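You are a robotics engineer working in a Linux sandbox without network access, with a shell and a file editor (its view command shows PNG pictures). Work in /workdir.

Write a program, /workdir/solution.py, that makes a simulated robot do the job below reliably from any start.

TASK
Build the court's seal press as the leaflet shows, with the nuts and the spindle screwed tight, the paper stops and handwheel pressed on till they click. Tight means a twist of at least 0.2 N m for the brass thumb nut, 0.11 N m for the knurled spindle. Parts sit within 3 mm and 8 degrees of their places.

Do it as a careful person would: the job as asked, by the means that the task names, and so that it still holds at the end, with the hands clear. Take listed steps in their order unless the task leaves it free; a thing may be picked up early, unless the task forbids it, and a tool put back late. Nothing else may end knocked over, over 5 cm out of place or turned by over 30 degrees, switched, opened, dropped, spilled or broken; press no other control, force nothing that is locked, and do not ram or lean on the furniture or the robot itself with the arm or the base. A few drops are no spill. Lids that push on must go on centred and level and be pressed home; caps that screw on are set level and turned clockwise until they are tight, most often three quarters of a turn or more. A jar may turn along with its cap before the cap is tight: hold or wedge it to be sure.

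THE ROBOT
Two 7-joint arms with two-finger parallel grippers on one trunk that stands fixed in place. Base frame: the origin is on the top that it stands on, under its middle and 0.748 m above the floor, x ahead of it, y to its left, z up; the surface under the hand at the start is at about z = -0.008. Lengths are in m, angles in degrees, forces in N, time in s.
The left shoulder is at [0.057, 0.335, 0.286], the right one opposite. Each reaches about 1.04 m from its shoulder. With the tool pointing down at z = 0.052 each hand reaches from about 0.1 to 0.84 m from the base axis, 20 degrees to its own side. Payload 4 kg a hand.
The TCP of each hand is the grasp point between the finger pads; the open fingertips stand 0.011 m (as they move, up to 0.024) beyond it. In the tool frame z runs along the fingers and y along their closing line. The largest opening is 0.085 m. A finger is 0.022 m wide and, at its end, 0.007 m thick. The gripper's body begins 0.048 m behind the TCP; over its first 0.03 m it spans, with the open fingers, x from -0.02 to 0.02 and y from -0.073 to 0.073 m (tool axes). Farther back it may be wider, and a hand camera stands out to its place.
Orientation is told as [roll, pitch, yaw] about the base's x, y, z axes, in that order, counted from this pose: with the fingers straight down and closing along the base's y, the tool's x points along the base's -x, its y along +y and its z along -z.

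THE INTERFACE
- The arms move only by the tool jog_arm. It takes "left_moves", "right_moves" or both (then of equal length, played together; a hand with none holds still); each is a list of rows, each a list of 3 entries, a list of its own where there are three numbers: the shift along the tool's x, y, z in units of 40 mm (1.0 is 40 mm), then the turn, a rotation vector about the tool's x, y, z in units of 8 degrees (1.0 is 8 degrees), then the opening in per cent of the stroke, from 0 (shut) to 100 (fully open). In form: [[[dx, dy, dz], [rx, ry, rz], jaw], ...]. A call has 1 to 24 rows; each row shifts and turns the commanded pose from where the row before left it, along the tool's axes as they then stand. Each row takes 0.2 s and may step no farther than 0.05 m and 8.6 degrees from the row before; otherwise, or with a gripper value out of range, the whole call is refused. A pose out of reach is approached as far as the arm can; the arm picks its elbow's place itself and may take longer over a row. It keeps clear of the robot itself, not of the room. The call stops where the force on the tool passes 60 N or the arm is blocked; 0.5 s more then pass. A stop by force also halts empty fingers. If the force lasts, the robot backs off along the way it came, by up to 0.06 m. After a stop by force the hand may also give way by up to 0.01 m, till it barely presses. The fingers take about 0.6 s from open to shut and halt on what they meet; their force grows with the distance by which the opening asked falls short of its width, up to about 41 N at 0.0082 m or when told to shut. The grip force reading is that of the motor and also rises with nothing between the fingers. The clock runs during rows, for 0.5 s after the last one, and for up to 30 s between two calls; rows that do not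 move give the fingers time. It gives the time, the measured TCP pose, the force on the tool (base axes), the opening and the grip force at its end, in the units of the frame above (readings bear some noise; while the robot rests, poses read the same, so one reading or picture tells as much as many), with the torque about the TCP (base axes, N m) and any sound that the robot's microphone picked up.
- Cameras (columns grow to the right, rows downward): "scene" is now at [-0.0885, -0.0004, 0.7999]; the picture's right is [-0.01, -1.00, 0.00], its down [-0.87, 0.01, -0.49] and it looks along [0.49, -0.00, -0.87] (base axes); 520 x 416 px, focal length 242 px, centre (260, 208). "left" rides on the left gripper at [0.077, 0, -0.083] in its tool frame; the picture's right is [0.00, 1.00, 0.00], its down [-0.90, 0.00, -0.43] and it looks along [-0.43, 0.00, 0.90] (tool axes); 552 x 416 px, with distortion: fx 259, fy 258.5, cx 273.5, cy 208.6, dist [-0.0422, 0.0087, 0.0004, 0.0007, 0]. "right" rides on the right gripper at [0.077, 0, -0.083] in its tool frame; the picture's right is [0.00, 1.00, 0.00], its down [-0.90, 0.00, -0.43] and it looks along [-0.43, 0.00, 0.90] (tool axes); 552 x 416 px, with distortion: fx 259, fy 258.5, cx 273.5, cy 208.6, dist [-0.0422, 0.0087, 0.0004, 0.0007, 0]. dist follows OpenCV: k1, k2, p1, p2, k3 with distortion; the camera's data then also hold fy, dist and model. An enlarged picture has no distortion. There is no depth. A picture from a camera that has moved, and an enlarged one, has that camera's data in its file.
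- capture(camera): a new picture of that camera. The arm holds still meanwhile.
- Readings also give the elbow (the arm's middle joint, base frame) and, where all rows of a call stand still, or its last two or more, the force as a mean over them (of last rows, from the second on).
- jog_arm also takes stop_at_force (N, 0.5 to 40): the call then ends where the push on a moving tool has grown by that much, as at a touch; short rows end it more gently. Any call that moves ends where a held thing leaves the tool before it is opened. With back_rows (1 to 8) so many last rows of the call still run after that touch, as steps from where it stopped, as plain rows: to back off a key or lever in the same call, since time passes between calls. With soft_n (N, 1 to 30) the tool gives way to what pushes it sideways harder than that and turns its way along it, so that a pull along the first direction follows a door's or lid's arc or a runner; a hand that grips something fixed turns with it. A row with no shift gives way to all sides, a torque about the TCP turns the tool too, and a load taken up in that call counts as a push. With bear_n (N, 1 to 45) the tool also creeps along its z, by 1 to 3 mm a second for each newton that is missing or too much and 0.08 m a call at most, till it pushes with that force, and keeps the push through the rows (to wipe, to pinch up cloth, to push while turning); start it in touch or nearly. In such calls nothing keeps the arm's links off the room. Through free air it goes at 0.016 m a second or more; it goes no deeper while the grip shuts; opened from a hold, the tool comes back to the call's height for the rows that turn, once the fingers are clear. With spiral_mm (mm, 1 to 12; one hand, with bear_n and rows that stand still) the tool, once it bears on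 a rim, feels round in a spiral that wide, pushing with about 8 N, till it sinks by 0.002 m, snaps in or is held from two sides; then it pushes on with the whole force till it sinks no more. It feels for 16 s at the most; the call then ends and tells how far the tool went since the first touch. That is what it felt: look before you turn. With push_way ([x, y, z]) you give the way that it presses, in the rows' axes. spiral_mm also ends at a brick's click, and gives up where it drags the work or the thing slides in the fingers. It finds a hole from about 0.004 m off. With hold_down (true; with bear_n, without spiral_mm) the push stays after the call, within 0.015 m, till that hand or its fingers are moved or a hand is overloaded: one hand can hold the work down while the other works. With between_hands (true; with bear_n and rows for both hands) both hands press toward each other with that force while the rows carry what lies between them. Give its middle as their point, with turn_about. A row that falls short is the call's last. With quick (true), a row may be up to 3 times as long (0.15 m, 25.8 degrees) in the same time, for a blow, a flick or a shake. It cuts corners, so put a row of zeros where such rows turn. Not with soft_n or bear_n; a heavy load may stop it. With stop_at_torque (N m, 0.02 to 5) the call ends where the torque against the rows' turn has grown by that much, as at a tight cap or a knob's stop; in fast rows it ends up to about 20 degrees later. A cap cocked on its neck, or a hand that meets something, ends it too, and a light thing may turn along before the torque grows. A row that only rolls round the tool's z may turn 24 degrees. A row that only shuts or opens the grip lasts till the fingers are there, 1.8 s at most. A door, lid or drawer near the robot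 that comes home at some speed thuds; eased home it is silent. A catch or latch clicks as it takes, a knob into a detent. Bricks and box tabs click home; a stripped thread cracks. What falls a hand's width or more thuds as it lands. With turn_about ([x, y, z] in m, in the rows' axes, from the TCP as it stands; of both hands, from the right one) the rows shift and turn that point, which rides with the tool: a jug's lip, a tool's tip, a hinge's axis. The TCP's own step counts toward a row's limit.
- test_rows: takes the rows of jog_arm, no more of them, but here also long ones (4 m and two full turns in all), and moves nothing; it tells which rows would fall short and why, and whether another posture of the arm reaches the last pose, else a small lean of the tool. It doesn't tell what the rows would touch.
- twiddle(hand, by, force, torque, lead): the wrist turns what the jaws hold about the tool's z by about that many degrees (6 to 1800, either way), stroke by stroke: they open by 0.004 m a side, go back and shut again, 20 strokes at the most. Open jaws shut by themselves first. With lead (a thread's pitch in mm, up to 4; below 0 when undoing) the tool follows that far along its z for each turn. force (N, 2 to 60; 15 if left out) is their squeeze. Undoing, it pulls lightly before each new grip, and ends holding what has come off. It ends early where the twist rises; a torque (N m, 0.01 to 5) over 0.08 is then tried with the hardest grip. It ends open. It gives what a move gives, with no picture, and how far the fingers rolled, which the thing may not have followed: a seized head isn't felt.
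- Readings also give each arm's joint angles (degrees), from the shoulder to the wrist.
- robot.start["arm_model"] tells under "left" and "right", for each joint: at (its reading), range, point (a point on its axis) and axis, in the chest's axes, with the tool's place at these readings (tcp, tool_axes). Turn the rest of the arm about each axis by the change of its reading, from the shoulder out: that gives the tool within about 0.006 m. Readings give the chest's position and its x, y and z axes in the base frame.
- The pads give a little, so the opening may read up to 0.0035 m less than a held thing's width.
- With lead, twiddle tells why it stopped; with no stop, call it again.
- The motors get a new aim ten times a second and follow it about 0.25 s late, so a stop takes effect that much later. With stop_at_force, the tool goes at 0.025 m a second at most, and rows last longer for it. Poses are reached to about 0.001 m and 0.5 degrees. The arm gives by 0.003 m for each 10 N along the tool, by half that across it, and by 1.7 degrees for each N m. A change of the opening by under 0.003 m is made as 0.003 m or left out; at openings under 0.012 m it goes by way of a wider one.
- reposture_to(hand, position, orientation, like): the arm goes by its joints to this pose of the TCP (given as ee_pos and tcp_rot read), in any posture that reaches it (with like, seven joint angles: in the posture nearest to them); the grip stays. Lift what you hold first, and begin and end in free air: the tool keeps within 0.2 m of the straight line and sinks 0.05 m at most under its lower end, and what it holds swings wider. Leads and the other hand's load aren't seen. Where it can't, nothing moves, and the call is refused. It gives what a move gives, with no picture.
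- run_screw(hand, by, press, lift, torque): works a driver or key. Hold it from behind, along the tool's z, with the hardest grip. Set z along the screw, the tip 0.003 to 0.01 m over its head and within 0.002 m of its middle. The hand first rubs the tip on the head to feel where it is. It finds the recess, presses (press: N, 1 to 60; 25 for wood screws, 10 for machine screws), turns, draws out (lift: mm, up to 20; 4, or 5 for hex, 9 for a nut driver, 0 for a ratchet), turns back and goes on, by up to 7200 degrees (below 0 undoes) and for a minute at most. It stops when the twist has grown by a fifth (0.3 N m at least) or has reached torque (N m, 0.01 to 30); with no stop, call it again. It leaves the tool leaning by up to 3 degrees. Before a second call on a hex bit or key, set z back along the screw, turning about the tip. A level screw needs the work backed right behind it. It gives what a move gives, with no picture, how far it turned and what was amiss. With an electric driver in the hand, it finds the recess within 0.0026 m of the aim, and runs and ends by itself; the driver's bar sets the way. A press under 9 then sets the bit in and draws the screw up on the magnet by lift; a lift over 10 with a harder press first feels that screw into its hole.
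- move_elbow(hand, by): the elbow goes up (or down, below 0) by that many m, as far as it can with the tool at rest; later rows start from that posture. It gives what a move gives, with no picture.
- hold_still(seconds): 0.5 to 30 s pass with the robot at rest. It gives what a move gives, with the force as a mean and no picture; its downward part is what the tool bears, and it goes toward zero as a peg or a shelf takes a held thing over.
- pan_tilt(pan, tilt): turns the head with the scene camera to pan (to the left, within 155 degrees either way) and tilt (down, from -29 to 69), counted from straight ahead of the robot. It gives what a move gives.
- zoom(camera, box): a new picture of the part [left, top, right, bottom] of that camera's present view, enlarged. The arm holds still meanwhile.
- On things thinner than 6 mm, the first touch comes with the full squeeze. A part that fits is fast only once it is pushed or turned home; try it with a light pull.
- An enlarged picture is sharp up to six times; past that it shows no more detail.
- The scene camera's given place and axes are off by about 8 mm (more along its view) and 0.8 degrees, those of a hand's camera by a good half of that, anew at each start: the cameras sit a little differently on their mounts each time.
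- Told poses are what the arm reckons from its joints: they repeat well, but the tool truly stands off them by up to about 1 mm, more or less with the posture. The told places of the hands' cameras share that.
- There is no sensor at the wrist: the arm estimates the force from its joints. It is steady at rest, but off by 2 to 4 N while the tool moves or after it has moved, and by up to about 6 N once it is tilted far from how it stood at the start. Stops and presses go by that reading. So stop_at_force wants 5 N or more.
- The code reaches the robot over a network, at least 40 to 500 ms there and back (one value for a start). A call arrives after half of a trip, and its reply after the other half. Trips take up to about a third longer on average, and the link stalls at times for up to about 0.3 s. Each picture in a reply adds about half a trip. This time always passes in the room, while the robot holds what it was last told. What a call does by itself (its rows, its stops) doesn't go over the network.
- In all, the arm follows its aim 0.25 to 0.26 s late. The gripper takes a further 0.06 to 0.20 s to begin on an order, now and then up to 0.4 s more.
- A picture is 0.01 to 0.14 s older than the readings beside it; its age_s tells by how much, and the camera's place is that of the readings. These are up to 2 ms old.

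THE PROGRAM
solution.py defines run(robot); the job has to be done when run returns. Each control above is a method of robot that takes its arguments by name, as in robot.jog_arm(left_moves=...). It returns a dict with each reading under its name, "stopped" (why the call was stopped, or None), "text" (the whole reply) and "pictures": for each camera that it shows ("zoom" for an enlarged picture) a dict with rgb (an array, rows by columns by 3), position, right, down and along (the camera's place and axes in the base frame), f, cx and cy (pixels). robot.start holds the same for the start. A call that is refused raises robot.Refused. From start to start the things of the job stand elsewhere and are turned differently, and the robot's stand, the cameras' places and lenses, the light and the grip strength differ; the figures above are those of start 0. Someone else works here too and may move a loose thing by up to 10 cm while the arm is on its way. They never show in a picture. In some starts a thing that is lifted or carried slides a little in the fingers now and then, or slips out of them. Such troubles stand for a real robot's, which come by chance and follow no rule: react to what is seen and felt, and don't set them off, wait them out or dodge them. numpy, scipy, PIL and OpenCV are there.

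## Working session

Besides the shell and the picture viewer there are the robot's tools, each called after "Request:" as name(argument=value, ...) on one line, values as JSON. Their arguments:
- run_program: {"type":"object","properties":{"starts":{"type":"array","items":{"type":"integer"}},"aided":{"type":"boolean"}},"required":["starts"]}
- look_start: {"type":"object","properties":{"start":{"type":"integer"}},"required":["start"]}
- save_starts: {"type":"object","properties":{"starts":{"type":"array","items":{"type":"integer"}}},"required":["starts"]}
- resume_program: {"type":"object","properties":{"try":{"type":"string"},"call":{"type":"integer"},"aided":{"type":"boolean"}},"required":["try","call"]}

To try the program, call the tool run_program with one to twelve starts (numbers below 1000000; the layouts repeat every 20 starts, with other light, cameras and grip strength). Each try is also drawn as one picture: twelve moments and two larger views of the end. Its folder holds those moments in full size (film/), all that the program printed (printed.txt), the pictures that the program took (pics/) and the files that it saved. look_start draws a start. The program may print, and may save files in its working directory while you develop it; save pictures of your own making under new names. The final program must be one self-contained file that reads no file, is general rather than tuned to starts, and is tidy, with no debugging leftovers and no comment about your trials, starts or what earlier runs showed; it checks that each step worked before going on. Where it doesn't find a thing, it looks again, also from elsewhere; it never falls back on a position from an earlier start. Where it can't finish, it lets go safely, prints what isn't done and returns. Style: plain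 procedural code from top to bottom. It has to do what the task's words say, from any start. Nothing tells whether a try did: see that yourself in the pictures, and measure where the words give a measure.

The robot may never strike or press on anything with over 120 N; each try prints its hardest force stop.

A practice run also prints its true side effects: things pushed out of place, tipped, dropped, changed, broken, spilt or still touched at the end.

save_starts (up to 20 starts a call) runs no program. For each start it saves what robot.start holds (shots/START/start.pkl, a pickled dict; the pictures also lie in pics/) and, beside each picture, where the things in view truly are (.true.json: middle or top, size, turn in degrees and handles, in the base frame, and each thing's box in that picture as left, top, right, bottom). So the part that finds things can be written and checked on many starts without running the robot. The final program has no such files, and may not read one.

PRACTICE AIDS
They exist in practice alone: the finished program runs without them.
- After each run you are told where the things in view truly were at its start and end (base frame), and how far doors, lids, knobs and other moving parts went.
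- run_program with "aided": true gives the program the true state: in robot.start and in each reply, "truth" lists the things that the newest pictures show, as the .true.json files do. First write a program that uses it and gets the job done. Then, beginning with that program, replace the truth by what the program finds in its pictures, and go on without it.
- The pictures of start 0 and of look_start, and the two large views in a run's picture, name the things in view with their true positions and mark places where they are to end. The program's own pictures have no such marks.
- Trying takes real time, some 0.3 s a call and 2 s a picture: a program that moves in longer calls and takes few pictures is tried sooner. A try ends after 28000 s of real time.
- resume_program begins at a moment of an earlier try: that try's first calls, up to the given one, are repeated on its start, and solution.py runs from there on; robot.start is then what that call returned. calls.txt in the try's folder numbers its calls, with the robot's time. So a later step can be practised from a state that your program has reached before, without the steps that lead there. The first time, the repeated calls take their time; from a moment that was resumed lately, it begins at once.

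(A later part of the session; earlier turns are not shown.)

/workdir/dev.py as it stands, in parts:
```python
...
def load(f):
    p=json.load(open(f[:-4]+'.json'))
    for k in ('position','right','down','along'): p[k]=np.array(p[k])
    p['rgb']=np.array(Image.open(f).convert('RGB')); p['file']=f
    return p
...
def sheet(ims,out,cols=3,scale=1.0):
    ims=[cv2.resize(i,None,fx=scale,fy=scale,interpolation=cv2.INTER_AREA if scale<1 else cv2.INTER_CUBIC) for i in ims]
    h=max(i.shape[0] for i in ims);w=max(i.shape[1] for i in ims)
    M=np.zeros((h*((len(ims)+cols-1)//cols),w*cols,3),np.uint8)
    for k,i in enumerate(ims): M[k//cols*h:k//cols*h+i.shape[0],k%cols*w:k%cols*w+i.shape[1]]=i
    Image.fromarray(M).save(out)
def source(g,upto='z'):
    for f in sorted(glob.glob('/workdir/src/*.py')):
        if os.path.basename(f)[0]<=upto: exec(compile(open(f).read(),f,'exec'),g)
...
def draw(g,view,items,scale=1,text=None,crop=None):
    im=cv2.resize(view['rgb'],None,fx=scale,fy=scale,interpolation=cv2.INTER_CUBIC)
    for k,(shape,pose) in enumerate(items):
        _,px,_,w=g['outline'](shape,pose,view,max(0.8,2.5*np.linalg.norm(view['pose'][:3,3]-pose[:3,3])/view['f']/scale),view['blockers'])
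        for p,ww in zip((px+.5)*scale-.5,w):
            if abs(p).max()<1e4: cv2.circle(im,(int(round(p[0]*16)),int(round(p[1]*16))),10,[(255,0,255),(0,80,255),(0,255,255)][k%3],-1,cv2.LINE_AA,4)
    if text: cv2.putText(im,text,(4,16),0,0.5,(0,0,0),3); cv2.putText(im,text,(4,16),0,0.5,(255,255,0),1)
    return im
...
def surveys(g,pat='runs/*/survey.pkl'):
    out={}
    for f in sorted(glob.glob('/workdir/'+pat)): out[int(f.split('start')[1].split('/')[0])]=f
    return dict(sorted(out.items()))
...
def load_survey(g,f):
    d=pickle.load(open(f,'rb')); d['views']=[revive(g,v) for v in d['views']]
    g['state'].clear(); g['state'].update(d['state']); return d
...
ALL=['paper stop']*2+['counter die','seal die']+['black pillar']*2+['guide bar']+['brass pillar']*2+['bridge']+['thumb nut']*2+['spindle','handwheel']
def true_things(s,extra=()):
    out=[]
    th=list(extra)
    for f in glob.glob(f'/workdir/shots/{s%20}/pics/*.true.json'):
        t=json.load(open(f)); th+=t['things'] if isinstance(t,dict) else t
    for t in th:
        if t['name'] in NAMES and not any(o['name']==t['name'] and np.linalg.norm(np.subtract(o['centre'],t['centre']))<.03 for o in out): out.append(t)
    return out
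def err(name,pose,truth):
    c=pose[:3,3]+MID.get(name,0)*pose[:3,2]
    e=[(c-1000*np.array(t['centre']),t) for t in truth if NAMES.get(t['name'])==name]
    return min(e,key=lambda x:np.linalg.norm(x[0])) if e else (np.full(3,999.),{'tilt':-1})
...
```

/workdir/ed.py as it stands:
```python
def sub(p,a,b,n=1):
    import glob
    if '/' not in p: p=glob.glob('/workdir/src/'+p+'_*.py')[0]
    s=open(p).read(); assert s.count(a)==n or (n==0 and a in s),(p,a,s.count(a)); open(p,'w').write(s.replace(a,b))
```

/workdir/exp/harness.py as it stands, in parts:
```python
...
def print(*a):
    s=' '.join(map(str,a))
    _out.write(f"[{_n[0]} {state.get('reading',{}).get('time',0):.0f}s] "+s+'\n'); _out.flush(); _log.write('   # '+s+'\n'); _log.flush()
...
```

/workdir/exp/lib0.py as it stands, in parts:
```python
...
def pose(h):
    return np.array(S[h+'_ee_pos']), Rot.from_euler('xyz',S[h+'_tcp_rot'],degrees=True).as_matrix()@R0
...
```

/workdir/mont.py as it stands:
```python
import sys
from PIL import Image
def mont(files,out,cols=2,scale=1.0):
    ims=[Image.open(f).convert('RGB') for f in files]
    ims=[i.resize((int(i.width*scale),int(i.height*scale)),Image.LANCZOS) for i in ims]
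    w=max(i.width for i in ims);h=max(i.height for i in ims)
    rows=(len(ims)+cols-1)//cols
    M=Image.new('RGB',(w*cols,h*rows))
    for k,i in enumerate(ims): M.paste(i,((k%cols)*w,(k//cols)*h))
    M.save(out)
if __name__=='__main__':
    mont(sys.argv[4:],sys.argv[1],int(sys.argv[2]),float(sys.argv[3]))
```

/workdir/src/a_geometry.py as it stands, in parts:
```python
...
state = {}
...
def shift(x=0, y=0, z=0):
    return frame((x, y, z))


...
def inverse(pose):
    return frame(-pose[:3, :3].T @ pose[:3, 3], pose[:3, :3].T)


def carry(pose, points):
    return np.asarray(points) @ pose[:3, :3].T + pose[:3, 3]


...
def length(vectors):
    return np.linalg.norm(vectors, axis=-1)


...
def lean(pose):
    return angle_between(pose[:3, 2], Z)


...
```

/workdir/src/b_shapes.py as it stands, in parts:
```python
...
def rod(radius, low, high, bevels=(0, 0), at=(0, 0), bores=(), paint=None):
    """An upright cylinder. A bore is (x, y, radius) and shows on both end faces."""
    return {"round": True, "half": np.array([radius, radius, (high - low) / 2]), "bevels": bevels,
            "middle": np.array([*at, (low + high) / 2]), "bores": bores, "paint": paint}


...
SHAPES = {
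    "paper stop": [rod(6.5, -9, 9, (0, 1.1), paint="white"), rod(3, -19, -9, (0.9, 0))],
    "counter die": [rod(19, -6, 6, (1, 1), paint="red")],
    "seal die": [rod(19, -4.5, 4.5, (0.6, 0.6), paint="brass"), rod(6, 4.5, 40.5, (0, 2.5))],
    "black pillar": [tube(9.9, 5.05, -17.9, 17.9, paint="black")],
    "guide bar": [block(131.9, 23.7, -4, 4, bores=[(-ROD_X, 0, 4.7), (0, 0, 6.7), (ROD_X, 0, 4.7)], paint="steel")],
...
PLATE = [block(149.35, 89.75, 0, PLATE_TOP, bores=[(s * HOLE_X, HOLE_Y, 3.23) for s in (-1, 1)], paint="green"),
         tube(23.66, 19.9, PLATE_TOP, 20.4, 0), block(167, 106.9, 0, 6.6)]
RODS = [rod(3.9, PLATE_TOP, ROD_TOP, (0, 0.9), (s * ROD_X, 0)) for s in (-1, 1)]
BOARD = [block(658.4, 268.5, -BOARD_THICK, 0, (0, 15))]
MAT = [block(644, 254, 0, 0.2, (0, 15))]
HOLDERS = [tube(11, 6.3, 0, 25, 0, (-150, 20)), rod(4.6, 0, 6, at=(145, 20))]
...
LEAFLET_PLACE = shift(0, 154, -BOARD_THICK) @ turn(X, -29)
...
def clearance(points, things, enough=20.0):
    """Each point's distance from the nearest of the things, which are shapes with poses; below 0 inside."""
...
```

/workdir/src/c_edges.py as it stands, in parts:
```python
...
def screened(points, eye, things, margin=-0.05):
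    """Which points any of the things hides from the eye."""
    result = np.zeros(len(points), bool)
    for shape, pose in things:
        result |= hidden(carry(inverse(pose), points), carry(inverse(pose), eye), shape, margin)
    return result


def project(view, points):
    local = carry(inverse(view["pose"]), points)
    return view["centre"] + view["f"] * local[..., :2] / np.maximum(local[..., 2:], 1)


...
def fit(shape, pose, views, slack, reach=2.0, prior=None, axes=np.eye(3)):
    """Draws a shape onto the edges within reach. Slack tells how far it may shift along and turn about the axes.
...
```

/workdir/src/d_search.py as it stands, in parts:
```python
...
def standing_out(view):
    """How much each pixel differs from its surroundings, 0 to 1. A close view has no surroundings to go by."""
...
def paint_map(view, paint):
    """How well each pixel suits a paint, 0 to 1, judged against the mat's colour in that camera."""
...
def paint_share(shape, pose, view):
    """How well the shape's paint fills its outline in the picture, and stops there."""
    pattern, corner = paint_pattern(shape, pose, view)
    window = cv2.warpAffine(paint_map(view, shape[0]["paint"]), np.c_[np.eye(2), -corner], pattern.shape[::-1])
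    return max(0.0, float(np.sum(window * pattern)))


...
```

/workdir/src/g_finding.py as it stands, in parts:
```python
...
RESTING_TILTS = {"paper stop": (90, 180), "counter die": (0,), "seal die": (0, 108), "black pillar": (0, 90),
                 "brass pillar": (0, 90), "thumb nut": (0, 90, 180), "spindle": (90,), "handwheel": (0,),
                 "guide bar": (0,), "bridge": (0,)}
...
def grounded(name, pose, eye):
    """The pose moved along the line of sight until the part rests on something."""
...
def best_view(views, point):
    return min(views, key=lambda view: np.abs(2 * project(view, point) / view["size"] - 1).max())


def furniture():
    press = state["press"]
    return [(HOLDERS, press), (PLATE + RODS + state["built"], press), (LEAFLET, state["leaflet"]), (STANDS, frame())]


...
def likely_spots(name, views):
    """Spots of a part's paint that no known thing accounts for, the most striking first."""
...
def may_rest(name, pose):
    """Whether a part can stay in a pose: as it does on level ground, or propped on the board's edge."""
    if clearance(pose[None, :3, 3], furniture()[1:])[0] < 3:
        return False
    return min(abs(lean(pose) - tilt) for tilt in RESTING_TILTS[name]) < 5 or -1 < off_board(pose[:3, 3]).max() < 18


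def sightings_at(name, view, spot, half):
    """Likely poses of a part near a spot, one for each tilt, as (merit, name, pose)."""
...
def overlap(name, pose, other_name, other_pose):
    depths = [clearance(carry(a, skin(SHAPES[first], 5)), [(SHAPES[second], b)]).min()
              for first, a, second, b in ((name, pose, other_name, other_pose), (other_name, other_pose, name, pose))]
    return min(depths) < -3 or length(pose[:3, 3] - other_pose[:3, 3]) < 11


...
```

View /workdir/runs/021_start0/film.png

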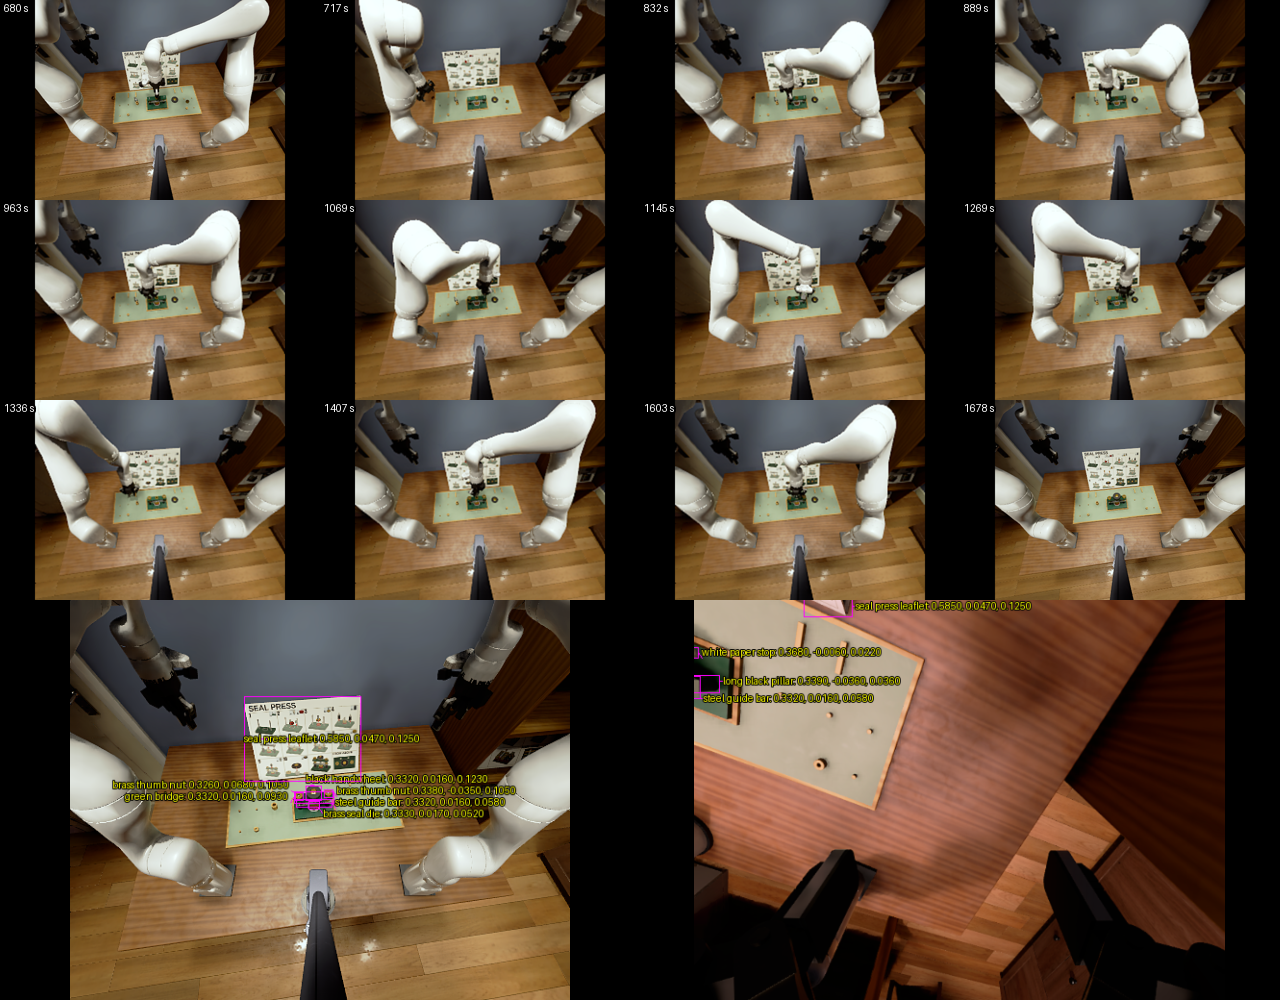

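```bash
cd /workdir && grep "^\[46[2-6]" runs/021_start0/out.txt; python mont.py v/a.png 3 0.8 runs/021_start0/k0379a.jpg runs/021_start0/k0390a.jpg runs/021_start0/k046[12]a.jpg runs/021_start0/k0466a.jpg runs/021_start0/k0550a.jpg runs/021_start0/k0653a.jpg; ls runs/021_start0 | grep -v "^[kc]0"; tail -3 runs/021_start0/printed.txt
```

```text
[465 1026s] press left 0.72 [ 0.84  0.82  0.47 -0.    0.    0.05]
[466 1026s] hold 0.15 0.03 [-1.12  0.02 -0.44  0.    0.54 -0.  ] o 25.2 TRUE err [-0.7  1.3  8.1] tilt 4
[466 1026s] Trying the thumb nut again: the thumb nut has slipped.
calls.txt
film
film.png
log.txt
out.txt
pics
printed.txt
solution.py
```

View /workdir/v/a.png

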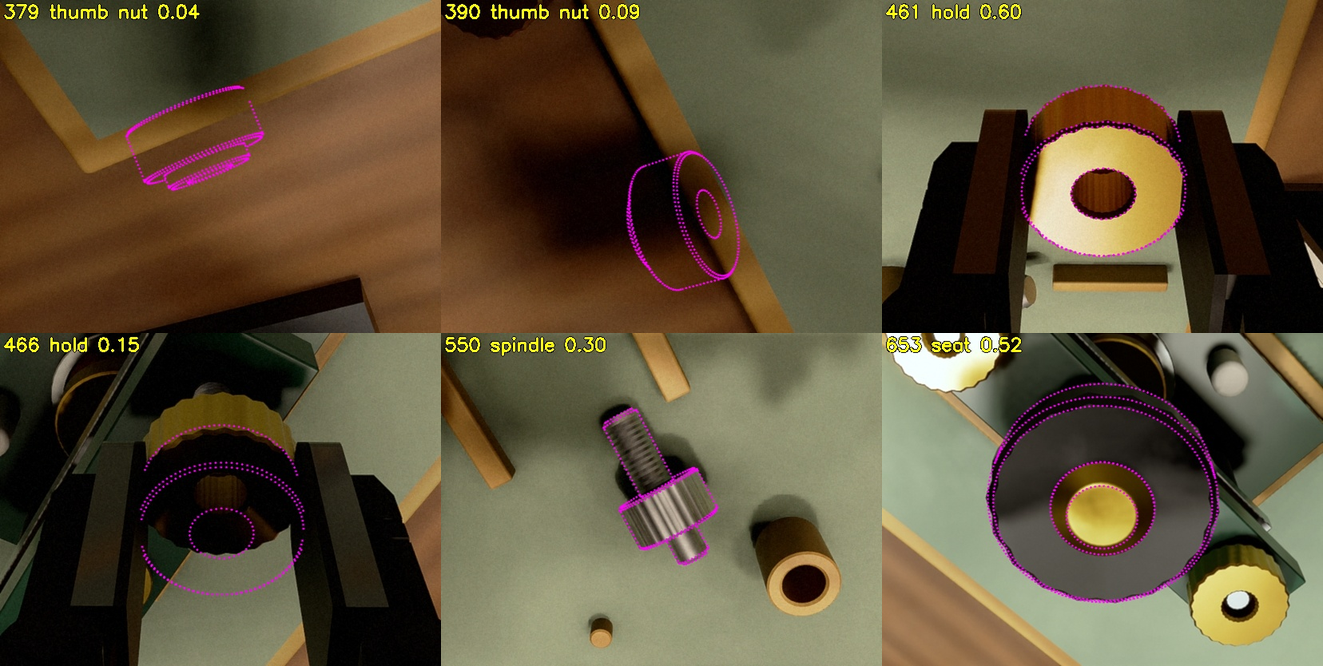

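```bash
cd /workdir && cat exp/det.py exp/plan.py; ls st | head -50 | tr '\n' ' '; df -h . | tail -1; du -sh runs
```

```text
import os,sys; os.environ['OPENBLAS_NUM_THREADS']='1'
from dev import *
import time
cv2.setNumThreads(1)
source(globals()); G=globals()
def one(a):
    s,f=a
    d=load_survey(G,f); views=d['views']
    seen,sup,_=fit(BOARD+MAT+HOLDERS+PLATE+RODS,state['press'],views,[10,10,10,1,1,1],2)
    for v in views: v['pose']=state['press']@inverse(seen)@v['pose']
    truth=true_things(s,d['truth'])
    state['built']=[]; state['parts']=[dict(name=n,pose=None) for n in ALL]
    t=time.time(); search(views); t=time.time()-t
    line=f'{s:2d} {t:3.0f}s '
    for n in dict.fromkeys(ALL):
        for p in state['parts']:
            if p['name']==n:
                if p['pose'] is None: line+='LOST '; continue
                e,tr=err(n,p['pose'],truth); L=lean(p['pose']); dt=min(abs(L-tr['tilt']),abs(180-L-tr['tilt']) if n in EITHER_WAY_UP else 999)
                line+=f"{p['merit']*100:2.0f}"+(f"(e{length(e):.0f},t{dt:.0f})" if length(e)>2.5 or dt>8 else '')+' '
        false=[sc for sc,nm,P in state['found'] if nm==n and length(err(n,P,truth)[0])>12 and not any(p['pose'] is not None and p['merit']>=sc and overlap(nm,P,p['name'],p['pose']) for p in state['parts'])]
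        line+=f"[{100*max(false+[0]):2.0f}]| "
    pickle.dump(dict(state),open(f'/tmp/state{s}.pkl','wb'))
    return line
if __name__=='__main__':
    from multiprocessing import Pool
    S=[(s,f) for s,f in surveys(G).items() if len(sys.argv)<2 or str(s) in sys.argv[1:]]
    print(list(dict.fromkeys(ALL)))
    with Pool(2) as p:
        for l in p.imap(one,S): print(l,flush=True)
import os,sys; os.environ['OPENBLAS_NUM_THREADS']='1'
from dev import *
import time
source(globals()); G=globals()
def fake(h,pose,o=85):
    state['reading'].update({h+'_ee_pos':pose[:3,3]/1000,h+'_tcp_rot':Rotation.from_matrix(pose[:3,:3]@TOOL_ZERO).as_euler('xyz',degrees=True),h+'_opening':o/1000}); state[h]['aim']=pose; state[h]['jaw']=100*o/STROKE
def one(s):
    state.clear(); state.update(pickle.load(open(f'/workdir/st/state{s}.pkl','rb'))); state['reading']={}; state['leaflet']=state['press']@shift({12:-21.5,18:-14}.get(s,0))@LEAFLET_PLACE
    line=f'{s:2d} '; T=0
    for p in state['parts']:
        for h in HANDS: fake(h,parking(h))
        t=time.time(); nm=p['name'].split()[0][:3]+p['name'].split()[-1][0]
        try:
            g=plan_grasp(p); tl=angle_between(g['tool'][:3,2],-Z)
            usual=(g['route']=='ready' and g['cost']<0.8) or (g['route']=='pass on' and g['cost']<1.7)
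            if not usual or tl>5: line+=f"{nm}{p['pose'][:2,3].round().astype(int)}:{g['hand'][0]},{g['route']},c{g['cost']:.2f},t{tl:.0f} "
            state[g['hand']]['jaw']=100*g['wide']/STROKE
            w=plan_way(g['hand'],shift(z=90)@g['tool'])
            if len(w)>3: line+='(detour) '
        except Failed as e: line+=f"{nm}{p['pose'][:2,3].round().astype(int)}:FAIL {str(e)[-12:]} "
        t=time.time()-t; T+=t
        if t>4: line+=f'[{nm} {t:.0f}s] '
    return line+f' T={T:.0f}'
if __name__=='__main__':
    from multiprocessing import Pool
    with Pool(2) as p:
        for l in p.imap(one,list(map(int,sys.argv[1:])) or range(20)): print(l,flush=True)
state0.pkl state1.pkl state10.pkl state11.pkl state12.pkl state13.pkl state14.pkl state15.pkl state16.pkl state17.pkl state18.pkl state19.pkl state2.pkl state3.pkl state4.pkl state5.pkl state6.pkl state7.pkl state8.pkl state9.pkl /dev/vda        252G  2.5G   79G   4% /
1.1G	runs
```

```bash
cd /workdir && python - <<'E'
from ed import sub
sub('exp/det.py',"state['built']=[];","state['built']=[]; state['mirages']=[]; state['leaflet']=state['press']@shift({12:-21.5,18:-14}.get(s,0))@LEAFLET_PLACE;")
sub('g','"spindle": (90,)','"spindle": (90, 73)')
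E
time PYTHONPATH=$PYTHONPATH:. python exp/det.py
```

```text
['paper stop', 'counter die', 'seal die', 'black pillar', 'guide bar', 'brass pillar', 'bridge', 'thumb nut', 'spindle', 'handwheel']
 0  22s 58 48 [21]| 66 [ 0]| 71 [20]| 69 58 [ 9]| 35 [17]| 62 59 [16]| 68 [ 0]| 74 55 [26]| 33 [20]| 69 [ 0]| 
 1  22s 37 34 [ 9]| 60 [ 0]| 62 [17]| 71 68 [10]| 33 [17]| 66 60 [ 0]| 68 [ 0]| 69 60 [ 0]| 40 [18]| 69 [ 3]| 
 2  22s 49 38 [22]| 60 [ 9]| 62 [17]| 67 59 [17]| 43 [13]| 60 38 [31]| 69 [ 0]| 71 68 [24]| 40 [19]| 68 [ 6]| 
 3  23s 41 39 [19]| 63 [ 0]| 60 [ 0]| 72 66 [18]| 36 [14]| 72 63 [ 0]| 69 [ 0]| 73 72 [ 0]| 37 [18]| 66 [ 4]| 
 4  24s 39 38 [ 8]| 63 [ 0]| 56 [29]| 74 54 [14]| 44 [13]| 59 57 [27]| 72 [ 0]| 71 47 [28]| 44 [15]| 65 [ 0]| 
 5  24s 46 40 [17]| 65 [ 0]| 64 [17]| 71 65 [11]| 33 [10]| 61 59 [ 0]| 73 [ 0]| 73 73 [ 0]| 42 [22]| 70 [ 6]| 
 6  20s 52 42 [21]| 62 [ 0]| 68 [14]| 71 66 [ 6]| 39 [14]| 66 62 [28]| 67 [ 0]| 71 68 [22]| 46 [18]| 68 [15]| 
 7  21s 43 41 [17]| 68 [ 0]| 69 [11]| 72 58 [16]| 39 [16]| 63 62 [15]| 75 [ 0]| 73 72 [14]| 41 [18]| 67 [ 8]| 
 8  19s 41 38 [17]| 61 [ 0]| 68 [11]| 72 63 [17]| 31 [16]| 62 57 [27]| 70 [ 0]| 75 73 [21]| 38 [19]| 70 [18]| 
 9  26s 60(e3,t0) 51 [19]| 59(e3,t0) [ 0]| 64(e3,t0) [17]| 64(e3,t0) 57(e3,t0) [13]| 35(e3,t0) [17]| 56(e3,t0) 49(e3,t0) [ 0]| 71(e3,t0) [ 0]| 67(e3,t0) 67 [18]| 37(e3,t0) [19]| 59 [15]| 
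10  24s 53 42 [21]| 68 [ 8]| 71 [15]| 72 66 [12]| 30 [17]| 58 56 [26]| 73 [ 0]| 68 49 [32]| 34 [21]| 69 [18]| 
11  21s 48 46 [13]| 69 [ 0]| 60 [14]| 77 62 [15]| 40 [11]| 62 61 [32]| 73 [ 0]| 72 70 [27]| 48 [14]| 65 [10]| 
12  24s 54(e3,t0) 45 [11]| 70 [ 8]| 73 [19]| 77 46(e7,t22) [10]| 30(e3,t0) [11]| 64 63 [13]| 71 [ 0]| 75 56(e3,t1) [10]| 50 [13]| 68 [ 8]| 
13  21s 55 47 [19]| 69 [ 8]| 72 [13]| 73 66 [16]| 45 [18]| 62 60 [22]| 74 [ 0]| 73 72 [ 0]| 50 [18]| 68 [ 0]| 
14  23s 53 46 [17]| 64 [ 0]| 66 [20]| 76 53 [ 8]| 24 [16]| 59 53 [23]| 73 [ 0]| 73 59 [22]| 42 [23]| 65 [11]| 
15  22s 55 45 [22]| 57 [ 0]| 68 [18]| 73 60 [11]| 45 [18]| 62 58 [29]| 71 [ 0]| 67 55 [19]| 45 [19]| 65 [ 0]| 
16  22s 49(e3,t0) 39 [13]| 57 [ 8]| 50 [14]| 71 68 [22]| 34 [18]| 55(e3,t0) 53 [30]| 66 [ 0]| 66 66 [24]| 30 [18]| 66 [23]| 
17  22s 41 40 [26]| 56 [ 0]| 62 [14]| 70 58 [10]| 35 [17]| 55 54 [19]| 71 [ 0]| 69 52 [17]| 42 [20]| 70 [10]| 
18  19s 42 41 [16]| 58 [ 0]| 61 [12]| 74 71 [ 9]| 24 [16]| 61 57 [23]| 66 [ 0]| 71 70 [15]| 38 [15]| 66 [ 0]| 
19  24s 47 46 [ 8]| 66 [ 0]| 68 [18]| 66 62 [13]| 45 [17]| 62 60 [31]| 71 [ 0]| 68 59 [26]| 45 [18]| 69 [16]| 
real	3m57.225s
user	7m43.582s
sys	0m0.576s
```

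```bash
cd /workdir && for s in $(seq 0 19); do cp /tmp/state$s.pkl st/; done; ls runs/021_start0/pics | head -8; f=$(ls runs/021_start0/pics/*zoom.png | sort -t/ -k4 -n | head -6); python mont.py v/a.png 3 0.8 $f; grep "left_moves" runs/018_start0/log.txt | grep "\[4[45][0-9.]* *38[45]" | sed 's/F\[.*sw=/sw=/' | cut -c1-200
```

```text
412_zoom.json
412_zoom.png
414_zoom.json
414_zoom.png
415_zoom.json
415_zoom.png
416_zoom.json
416_zoom.png
3 t=9.0 jog_arm {'left_moves': 3} | l [449.7 384.8 334.2] [0.3, 0.0, 149.9] sw=1 q=[-10, 12, -2, 88, 0, 80, 38] e=[143, 350, 698]
25 t=50.7 jog_arm {'left_moves': 22} | l [449.6 384.9 331. ] [0.1, 0.2, 150.2] sw=-9 q=[19, 12, 35, 90, -7, 80, 46] e=[150, 306, 696]
69 t=153.9 jog_arm {'left_moves': 22} | l [450.8 385.5 329. ] [0.1, 0.1, 149.9] sw=-10 q=[21, 13, 37, 90, -8, 80, 47] e=[153, 302, 695]
147 t=300.9 jog_arm {'left_moves': 15} | l [449.7 385.  329.6] [-0.2, 0.0, 150.0] sw=-10 q=[21, 13, 37, 90, -8, 80, 47] e=[151, 302, 696]
258 t=497.0 jog_arm {'left_moves': 14} | l [450.5 385.2 330.9] [0.2, 0.0, 149.8] sw=-10 q=[20, 13, 36, 90, -8, 80, 47] e=[152, 304, 696]
285 t=542.4 jog_arm {'left_moves': 13} | l [450.9 384.6 330.6] [0.2, 0.1, 149.7] sw=-12 q=[24, 13, 42, 90, -9, 80, 49] e=[155, 295, 694]
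342 t=643.8 jog_arm {'left_moves': 15} | l [449.  385.3 329.8] [0.0, 0.0, 149.8] sw=-18 q=[34, 15, 56, 91, -13, 81, 53] e=[160, 271, 690]
```

View /workdir/v/a.png

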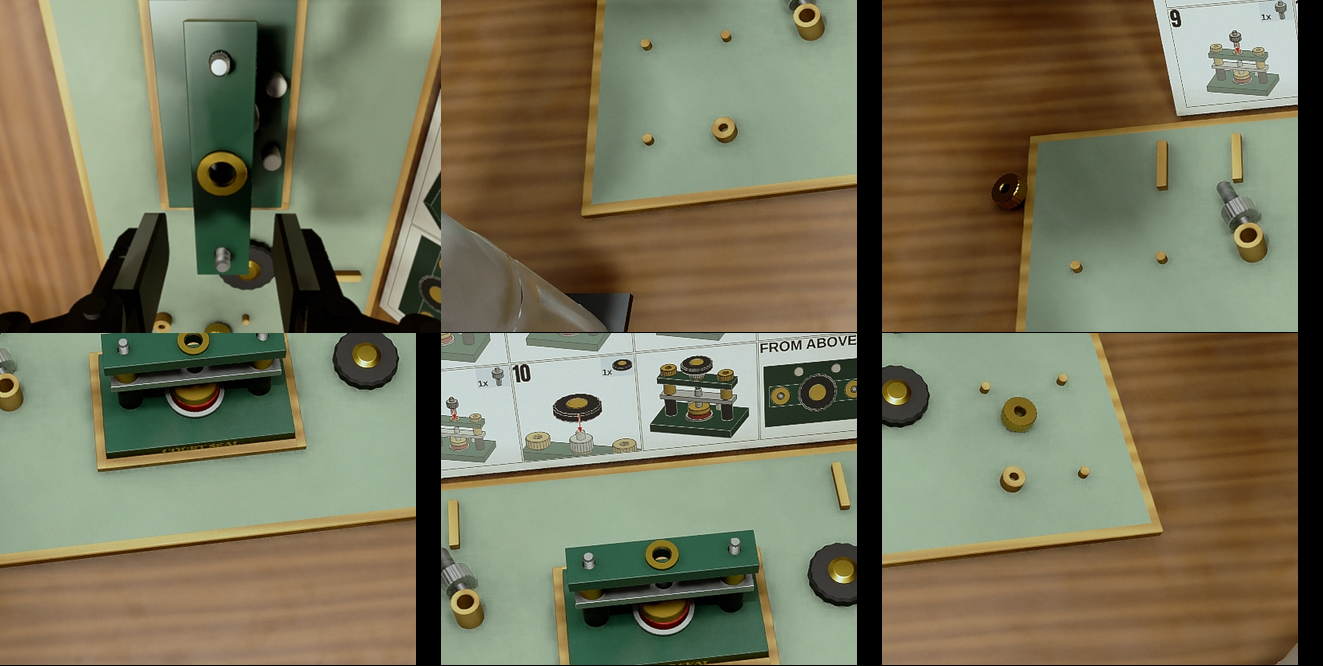

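```bash
cd /workdir && cat >> dev.py <<'E'
def survey_at(g,run,n):
    """Rebuilds state (last checkpoint) and the survey that ended at program call n."""
    d='/workdir/runs/'+run
    cs=[f for f in sorted(glob.glob(d+'/c0*.pkl')+glob.glob(d+'/c1*.pkl')) if int(f[-8:-4])<n]
    st=g['state']; st.clear(); st.update(pickle.load(open(cs[-1],'rb'))); st.setdefault('mirages',[])
    calls=[int(l.split()[0]) for l in open(d+'/log.txt') if l[0]!=' ' and l.split()[1:2]==['zoom']]
    fs=sorted(glob.glob(d+'/pics/*zoom.png'),key=lambda f:int(os.path.basename(f).split('_')[0]))[-len(calls):]
    views=[]
    for c,f in zip(calls,fs):
        if n-6<c<=n:
            v=g['make_view'](load(f),st['scene']['pose']); v['mat']=st['scene']['mat']; views.append(v)
    seen=g['fit'](g['BOARD']+g['MAT']+g['HOLDERS']+g['PLATE']+g['RODS'],st['scene'].get('press',st['press']),views,[10,10,10,1,1,1],2)[0]
    for v in views: v['pose']=st['press']@g['inverse'](seen)@v['pose']
    return views
E
cat > /tmp/s1.py <<'E'
import sys; sys.path.insert(0,'/workdir')
from dev import *
source(globals()); G=globals()
views=survey_at(G,'021_start0',375)
for p in state['parts']:
    if p['name']=='thumb nut': p['pose']=None
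for spot in likely_spots('thumb nut',views):
    v=best_view(views,spot)
    print(spot,[(round(s,2),round(paint_share(SHAPES[n],p,v),2),round(lean(p))) for s,n,p in sightings_at('thumb nut',v,spot,23)])
v=views[1]
sheet([v['rgb'],*[np.dstack([m*255]*3).astype(np.uint8) for m in (paint_map(v,'brass'),standing_out(v))]],'v/a.png')
px=project(v,np.array([387,367,2.])).astype(int); print(v['rgb'][px[1]-12:px[1]+13:6,px[0]-12:px[0]+13:6].reshape(-1,3).T,v['mat'])
E
python /tmp/s1.py
```

```text
[ 350.     -225.        6.9408] [(np.float64(0.73), 0.9, 0), (np.float64(0.47), 0.91, 180), (np.float64(0.41), 0.78, 90)]
[355.     355.       6.9408] [(np.float64(0.15), 0.49, 22), (np.float64(0.16), 0.5, 90), (np.float64(0.14), 0.49, 67), (np.float64(0.12), 0.49, 160), (np.float64(0.13), 0.54, 93)]
[415.     375.       6.9408] [(np.float64(0.15), 0.42, 113)]
[125.     305.       6.9408] [(np.float64(0.13), 0.48, 90), (np.float64(0.11), 0.39, 0), (np.float64(0.1), 0.4, 180)]
[405.     360.       6.9408] [(np.float64(0.18), 0.1, 22), (np.float64(0.16), 0.12, 90), (np.float64(0.15), 0.42, 113), (np.float64(0.12), 0.1, 159)]
[425.     360.       6.9408] [(np.float64(0.13), 0.38, 90), (np.float64(0.11), 0.38, 91)]
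[385.     355.       6.9408] [(np.float64(0.18), 0.1, 22), (np.float64(0.15), 0.42, 113), (np.float64(0.16), 0.12, 90)]
[335.     350.       6.9408] [(np.float64(0.16), 0.53, 45), (np.float64(0.18), 0.37, 69), (np.float64(0.14), 0.49, 22), (np.float64(0.16), 0.5, 90), (np.float64(0.12), 0.49, 159), (np.float64(0.11), 0.48, 180), (np.float64(0.13), 0.54, 93), (np.float64(0.11), 0.52, 138), (np.float64(0.12), 0.48, 0)]
[430.     385.       6.9408] [(np.float64(0.11), 0.34, 22), (np.float64(0.12), 0.38, 90), (np.float64(0.1), 0.35, 45), (np.float64(0.13), 0.3, 69), (np.float64(0.11), 0.29, 90), (np.float64(0.09), 0.34, 160), (np.float64(0.07), 0.33, 137), (np.float64(0.08), 0.22, 113)]
[570.     395.       6.9408] [(np.float64(0.05), 0.17, 90), (np.float64(0.05), 0.19, 0)]
[435.     345.       6.9408] [(np.float64(0.11), 0.38, 90), (np.float64(0.11), 0.35, 68), (np.float64(0.12), 0.38, 90), (np.float64(0.1), 0.35, 45), (np.float64(0.09), 0.35, 160), (np.float64(0.09), 0.35, 22), (np.float64(0.09), 0.34, 180), (np.float64(0.08), 0.33, 137), (np.float64(0.08), 0.34, 115), (np.float64(0.1), 0.28, 0)]
[ 325.     -405.        6.9408] [(np.float64(0.07), 0.25, 90), (np.float64(0.06), 0.22, 0), (np.float64(0.06), 0.22, 180)]
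[570.     375.       6.9408] [(np.float64(0.05), 0.14, 90), (np.float64(0.05), 0.19, 0)]
[395.     375.       6.9408] [(np.float64(0.18), 0.12, 22), (np.float64(0.16), 0.12, 90), (np.float64(0.15), 0.42, 113), (np.float64(0.12), 0.1, 159)]
[370.     365.       6.9408] [(np.float64(0.16), 0.53, 45), (np.float64(0.18), 0.1, 22), (np.float64(0.15), 0.42, 113)]
[445.     330.       6.9408] [(np.float64(0.1), 0.29, 23), (np.float64(0.1), 0.28, 0)]
[[37 33 35 33 99 28  2  2 35 80 31  2 36 28 61 35 37 35 60 66 34 37 46 50 60]
 [15 12 11 11 78  8  0  0 13 60 12  0 16  9 42 12 15 12 36 40 11 15 17 18 32]
 [ 2  0  0  0 39  0  0  0  3  3  0  0  6  0  0  1  2  2  0  5  0  4  8  0  9]] [140. 159. 134.]
```

View /workdir/v/a.png

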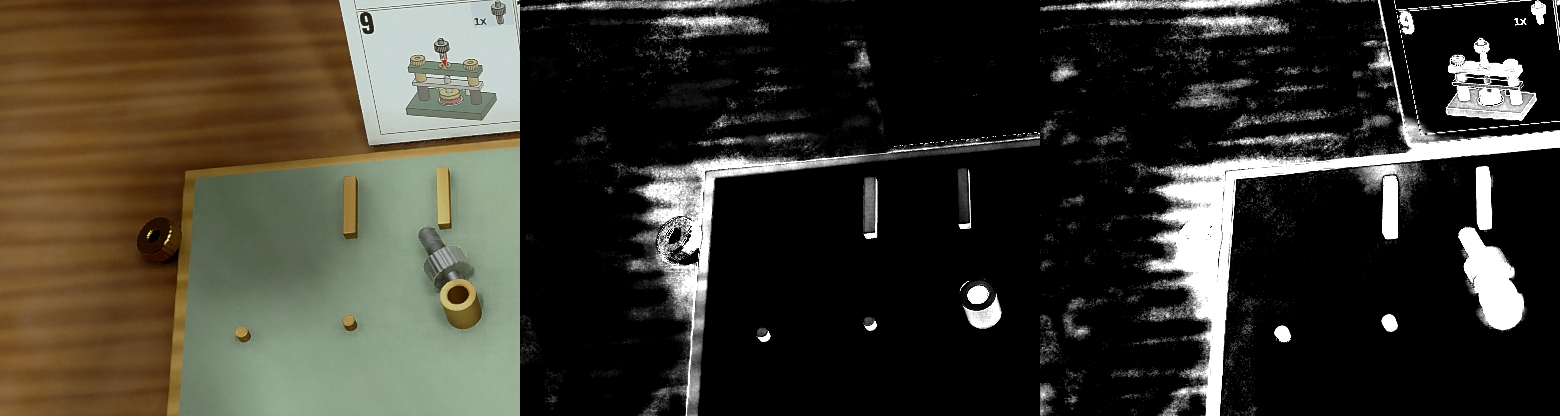

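```bash
cd /workdir && cat > /tmp/s2.py <<'E'
import sys; sys.path.insert(0,'/workdir')
from dev import *
source(globals()); G=globals()
rows=[]
for s,f in surveys(G).items():
    d=load_survey(G,f); views=d['views']
    seen,sup,_=fit(BOARD+MAT+HOLDERS+PLATE+RODS,state['press'],views,[10,10,10,1,1,1],2)
    for v in views: v['pose']=state['press']@inverse(seen)@v['pose']
    truth=true_things(s,d['truth']); state.update(pickle.load(open(f'st/state{s}.pkl','rb')))
    for p in state['parts']:
        pa=paint_share(SHAPES[p['name']],p['pose'],best_view(views,p['pose'][:3,3]))
        P=[P for sc,nm,P in state['found'] if sc==p['merit']][0]; pa=paint_share(SHAPES[p['name']],P,best_view(views,P[:3,3]))
        rows.append((s,p['name'],1,p['merit']/(.2+.8*pa),pa))
    for sc,nm,P in state['found']:
        if sc>0.08 and not any(overlap(nm,P,p['name'],p['pose']) for p in state['parts']):
            pa=paint_share(SHAPES[nm],P,best_view(views,P[:3,3])); rows.append((s,nm,0,sc/(.2+.8*pa),pa,carry(inverse(state['press']),P[:3,3]).round()))
pickle.dump(rows,open('/tmp/rows.pkl','wb'))
for n in dict.fromkeys(ALL):
    t=np.array([r[3:5] for r in rows if r[1]==n and r[2]]); f=sorted([r for r in rows if r[1]==n and not r[2]],key=lambda r:-r[3]**2*(.3+.7*r[4]))[:4]
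    print(n,'true sup',np.percentile(t[:,0],[0,50]).round(2),'paint',np.percentile(t[:,1],[0,50]).round(2),'min',(t[:,0]**2*(.3+.7*t[:,1])).min().round(2),'false',[(round(float(r[3]),2),round(r[4],2),round(float(r[3]**2*(.3+.7*r[4])),2),r[5][:2].astype(int).tolist()) for r in f])
E
python /tmp/s2.py
```

```text
paper stop true sup [0.44 0.55] paint [0.64 0.75] min 0.15 false [(0.41, 0.53, 0.11, [222, 294]), (0.45, 0.23, 0.09, [-475, -27]), (0.45, 0.22, 0.09, [-475, -26]), (0.4, 0.35, 0.09, [-456, -38])]
counter die true sup [0.63 0.7 ] paint [0.79 0.87] min 0.36 false [(0.42, 0.0, 0.05, [331, 63]), (0.4, 0.0, 0.05, [332, 62]), (0.4, 0.0, 0.05, [331, 68]), (0.31, 0.13, 0.04, [242, 152])]
seal die true sup [0.68 0.76] paint [0.59 0.86] min 0.4 false [(0.36, 0.74, 0.11, [-239, 249]), (0.38, 0.57, 0.1, [-212, -129]), (0.48, 0.18, 0.1, [-286, -125]), (0.47, 0.2, 0.1, [-285, -124])]
black pillar true sup [0.57 0.79] paint [0.58 0.81] min 0.27 false [(0.66, 0.08, 0.15, [-429, -230]), (0.4, 0.44, 0.1, [286, -135]), (0.39, 0.43, 0.09, [288, -134]), (0.5, 0.01, 0.08, [-149, 16])]
guide bar true sup [0.7  0.73] paint [0.14 0.37] min 0.2 false [(0.36, 0.22, 0.06, [144, 156]), (0.28, 0.55, 0.06, [215, 223]), (0.28, 0.56, 0.05, [215, 223]), (0.32, 0.34, 0.05, [144, 156])]
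brass pillar true sup [0.58 0.75] paint [0.58 0.75] min 0.23 false [(0.69, 0.25, 0.22, [-389, -273]), (0.68, 0.25, 0.22, [420, -220]), (0.64, 0.25, 0.2, [362, -241]), (0.54, 0.43, 0.18, [-233, 235])]
bridge true sup [0.73 0.77] paint [0.83 0.91] min 0.49 false []
thumb nut true sup [0.59 0.78] paint [0.61 0.88] min 0.3 false [(0.57, 0.45, 0.2, [358, -234]), (0.6, 0.12, 0.14, [-293, -124]), (0.45, 0.5, 0.13, [-148, 21]), (0.52, 0.25, 0.13, [411, -215])]
spindle true sup [0.45 0.55] paint [0.53 0.71] min 0.14 false [(0.39, 0.47, 0.1, [214, 210]), (0.39, 0.41, 0.09, [214, 207]), (0.4, 0.33, 0.08, [349, -61]), (0.37, 0.44, 0.08, [212, 199])]
handwheel true sup [0.69 0.74] paint [0.28 0.89] min 0.41 false [(0.42, 0.41, 0.1, [290, -134]), (0.46, 0.23, 0.1, [267, -135]), (0.47, 0.18, 0.1, [252, -135]), (0.39, 0.48, 0.1, [288, -135])]
```

```bash
cd /workdir && python - <<'E'
from ed import sub
sub('g','return support * (0.2 + 0.8 * np.mean([paint_share(SHAPES[name], pose, view) for view in views]))','return support * np.sqrt(0.3 + 0.7 * np.mean([paint_share(SHAPES[name], pose, view) for view in views]))')
sub('g','''def may_rest(name, pose):
    """Whether a part can stay in a pose: as it does on level ground, or propped on the board's edge."""
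    if clearance(pose[None, :3, 3], furniture()[1:])[0] < 3:
        return False
''','''def plausible(name, pose, eye):
    """Whether a part can be seen in a pose and stay in it: as it does on level ground, or propped on the board's edge."""
    if screened(pose[None, :3, 3], eye, furniture()[1:], 2)[0]:
        return False
''')
sub('g','may_rest(name, pose := grounded(name, pose, eye))','plausible(name, pose := grounded(name, pose, eye), eye)')
sub('g','score > 0.15 and','score > 0.27 and')
sub('g','score * 0.6 ** sum','score * 0.7 ** sum')
sub('g','(0.9 if tilt % 90 else 1)','(0.93 if tilt % 90 else 1)')
sub('b','rod(50, 10, 340,','rod(56, 10, 340,')
sub('i','score < 0.6 * part["merit"]','score < 0.7 * part["merit"]')
sub('i','if score < 0.17:','if score < 0.25:')
sub('i','merit=0.3)','merit=0.4)')
E
time PYTHONPATH=$PYTHONPATH:. python exp/plan.py
```

```text
 0 paps[ 338 -345]:r,pass on,c1.60,t8 paps[438 291]:l,pass on,c1.59,t8 coud[275 122]:l,ready,c0.87,t0 blap[237 329]:r,ready,c0.80,t0 thun[387 366]:l,ready,c0.54,t23 spis[365 169]:l,pass on,c1.30,t8  T=8
 1 paps[264 299]:l,pass on,c1.72,t15 paps[ 247 -260]:r,pass on,c1.83,t15 coud[253 169]:r,ready,c0.94,t0 thun[ 432 -263]:r,stand up,c2.61,t6 spis[317 215]:l,pass on,c1.34,t8  T=8
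 2 paps[ 359 -457]:r,pass on,c1.53,t8 paps[366 210]:l,lay down,c4.23,t8 brap[ 473 -342]:l,pass on,c2.67,t45 spis[377  38]:l,lay down,c4.30,t0  T=8
 3 paps[ 341 -200]:r,pass on,c1.67,t8 paps[269 303]:l,pass on,c2.27,t53 thun[ 274 -294]:l,ready,c0.86,t0 thun[249 346]:l,stand up,c2.47,t22 spis[322 142]:r,pass on,c1.75,t45  T=8
 4 paps[ 213 -249]:l,pass on,c1.97,t8 paps[241 382]:l,pass on,c1.77,t23 coud[217 213]:r,ready,c1.00,t0 spis[267 241]:l,lay down,c4.39,t23  T=8
 5 paps[ 334 -269]:r,pass on,c1.73,t7 paps[357 270]:l,pass on,c1.67,t8 thun[ 270 -319]:l,ready,c0.90,t0 thun[309 306]:r,ready,c0.90,t0  T=7
 6 paps[ 234 -324]:r,pass on,c1.78,t23 [blap 6s] thun[282 301]:r,ready,c0.88,t0 spis[226 210]:l,pass on,c1.45,t23  T=12
 7 paps[366 286]:l,pass on,c1.72,t0 paps[ 429 -256]:r,lay down,c4.32,t0 coud[462  59]:l,ready,c0.84,t0 blap[ 355 -344]:r,pass on,c1.44,t23  T=7
 8 paps[ 191 -310]:r,lay down,c4.68,t45 paps[336 271]:l,pass on,c2.11,t0 coud[217 164]:r,ready,c0.91,t0 [thun 6s] spis[309 169]:l,pass on,c1.29,t8  T=13
 9 paps[ 244 -395]:r,pass on,c1.77,t23 paps[304 316]:l,lay down,c4.40,t23  T=7
10 paps[297 264]:r,pass on,c2.39,t8 paps[ 413 -386]:r,pass on,c1.54,t8 blap[ 210 -413]:r,pass on,c1.40,t22 brap[ 374 -462]:r,pass on,c1.48,t8 thun[ 295 -422]:r,stand up,c2.41,t15 thun[504 149]:l,stand up,c2.56,t10 spis[393  76]:l,pass on,c1.73,t0  T=7
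11 paps[408 301]:l,pass on,c1.54,t8 paps[ 315 -272]:r,pass on,c2.27,t8 blap[232 366]:l,pass on,c1.56,t37 [brap 5s] thun[ 273 -323]:r,stand up,c2.41,t15 spis[403  32]:l,pass on,c1.75,t23  T=12
12 paps[288 348]:l,pass on,c1.72,t15 paps[ 237 -318]:l,pass on,c2.09,t0 brap[ 343 -376]:r,pass on,c1.57,t23 thun[404 319]:l,ready,c0.54,t23  T=6
13 paps[232 322]:l,pass on,c1.77,t23 paps[ 321 -275]:r,pass on,c1.62,t8 brap[ 351 -363]:r,pass on,c1.55,t15 thun[ 271 -312]:l,ready,c0.89,t0 spis[216  87]:r,pass on,c2.65,t30  T=8
14 paps[297 355]:FAIL e paper stop paps[ 410 -321]:r,lay down,c4.43,t25 coud[238 110]:r,ready,c0.83,t0 blap[175 323]:r,ready,c1.15,t0 [blap 6s]  T=15
15 paps[372 262]:l,pass on,c1.98,t8 paps[ 336 -342]:r,pass on,c1.72,t8 coud[307 157]:l,ready,c0.84,t0 brap[ 288 -365]:r,pass on,c1.48,t15  T=7
16 paps[ 167 -368]:r,lay down,c4.82,t30 paps[373 250]:l,pass on,c1.77,t0 blap[ 152 -275]:r,pass on,c1.55,t37 thun[ 240 -331]:r,stand up,c2.47,t22 thun[259 289]:r,ready,c0.84,t0  T=8
17 paps[ 307 -142]:r,pass on,c1.98,t0 paps[309 391]:l,pass on,c1.72,t15 coud[303 279]:r,ready,c1.17,t0 blap[ 362 -244]:r,pass on,c1.44,t23 thun[364 443]:l,ready,c0.77,t42 spis[448  59]:l,pass on,c1.42,t8  T=8
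18 paps[ 354 -314]:r,pass on,c1.66,t8 paps[252 231]:l,pass on,c1.83,t15 coud[218 114]:r,ready,c0.82,t0 thun[ 225 -329]:l,ready,c0.89,t0 spis[ 273 -149]:r,pass on,c1.28,t8  T=8
19 paps[ 261 -244]:r,pass on,c1.83,t15 paps[313 218]:l,pass on,c1.71,t8 coud[239 115]:r,ready,c0.84,t0 thun[ 187 -346]:r,ready,c0.82,t43  T=11
real	1m30.307s
user	2m54.528s
sys	0m0.146s
```

```bash
cd /workdir && cat > /tmp/s3.py <<'E'
import sys; sys.path.insert(0,'/workdir')
from dev import *
source(globals()); G=globals()
ims=[]
for s,xy in ((14,(297,355)),(14,(410,-321)),(1,(432,-263)),(3,(249,346)),(10,(295,-422)),(10,(504,149)),(11,(273,-323)),(16,(240,-331)),(2,(473,-342)),(17,(364,443)),(19,(187,-346)),(13,(216,87))):
    d=load_survey(G,surveys(G)[s]); views=d['views']
    seen,sup,_=fit(BOARD+MAT+HOLDERS+PLATE+RODS,state['press'],views,[10,10,10,1,1,1],2)
    for v in views: v['pose']=state['press']@inverse(seen)@v['pose']
    state.update(pickle.load(open(f'st/state{s}.pkl','rb')))
    p=min(state['parts'],key=lambda p:length(p['pose'][:2,3]-xy)); v=best_view(views,p['pose'][:3,3])
    e,t=err(p['name'],p['pose'],true_things(s,d['truth'])); print(s,p['name'],round(lean(p['pose'])),t['tilt'],(inverse(state['press'])@p['pose'])[:3,2:].T.ravel().round(2))
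    im=draw(G,v,[(SHAPES[p['name']],p['pose'])],3); c=(project(v,p['pose'][:3,3])+.5)*3
    im=cv2.getRectSubPix(im,(300,300),tuple(map(float,c))); cv2.putText(im,str(s),(4,20),0,.7,(255,255,0),2); ims.append(im)
sheet(ims,'v/a.png',cols=4)
E
python /tmp/s3.py
```

```text
14 paper stop 90 90 [  -0.61   -0.79   -0.   -346.43   12.41   -3.57]
14 paper stop 138 140 [  0.66  -0.09  -0.74 338.24  43.15   1.01]
1 thumb nut 24 22 [  0.01   0.4    0.92 249.95 160.69   0.32]
3 thumb nut 0 0 [   0.     -0.      1.   -320.1   -18.05    7.  ]
10 thumb nut 0 0 [ -0.     0.     1.   326.98  18.88   7.  ]
10 thumb nut 43 42 [   0.02    0.68    0.73 -264.79  158.56    1.85]
11 thumb nut 0 0 [ -0.    -0.     1.   320.76  34.86   7.  ]
16 thumb nut 0 0 [ -0.    -0.     1.   309.92 -11.26   7.  ]
2 brass pillar 90 90 [ -0.02   1.     0.   256.84 168.22  -0.1 ]
17 thumb nut 42 41 [  -0.66   -0.01    0.75 -337.44   29.28    2.71]
19 thumb nut 43 42 [   0.68    0.01    0.73  338.4  -101.94    1.88]
13 spindle 90 90 [ -0.87  -0.49   0.   -93.35 -71.61  13.  ]
```

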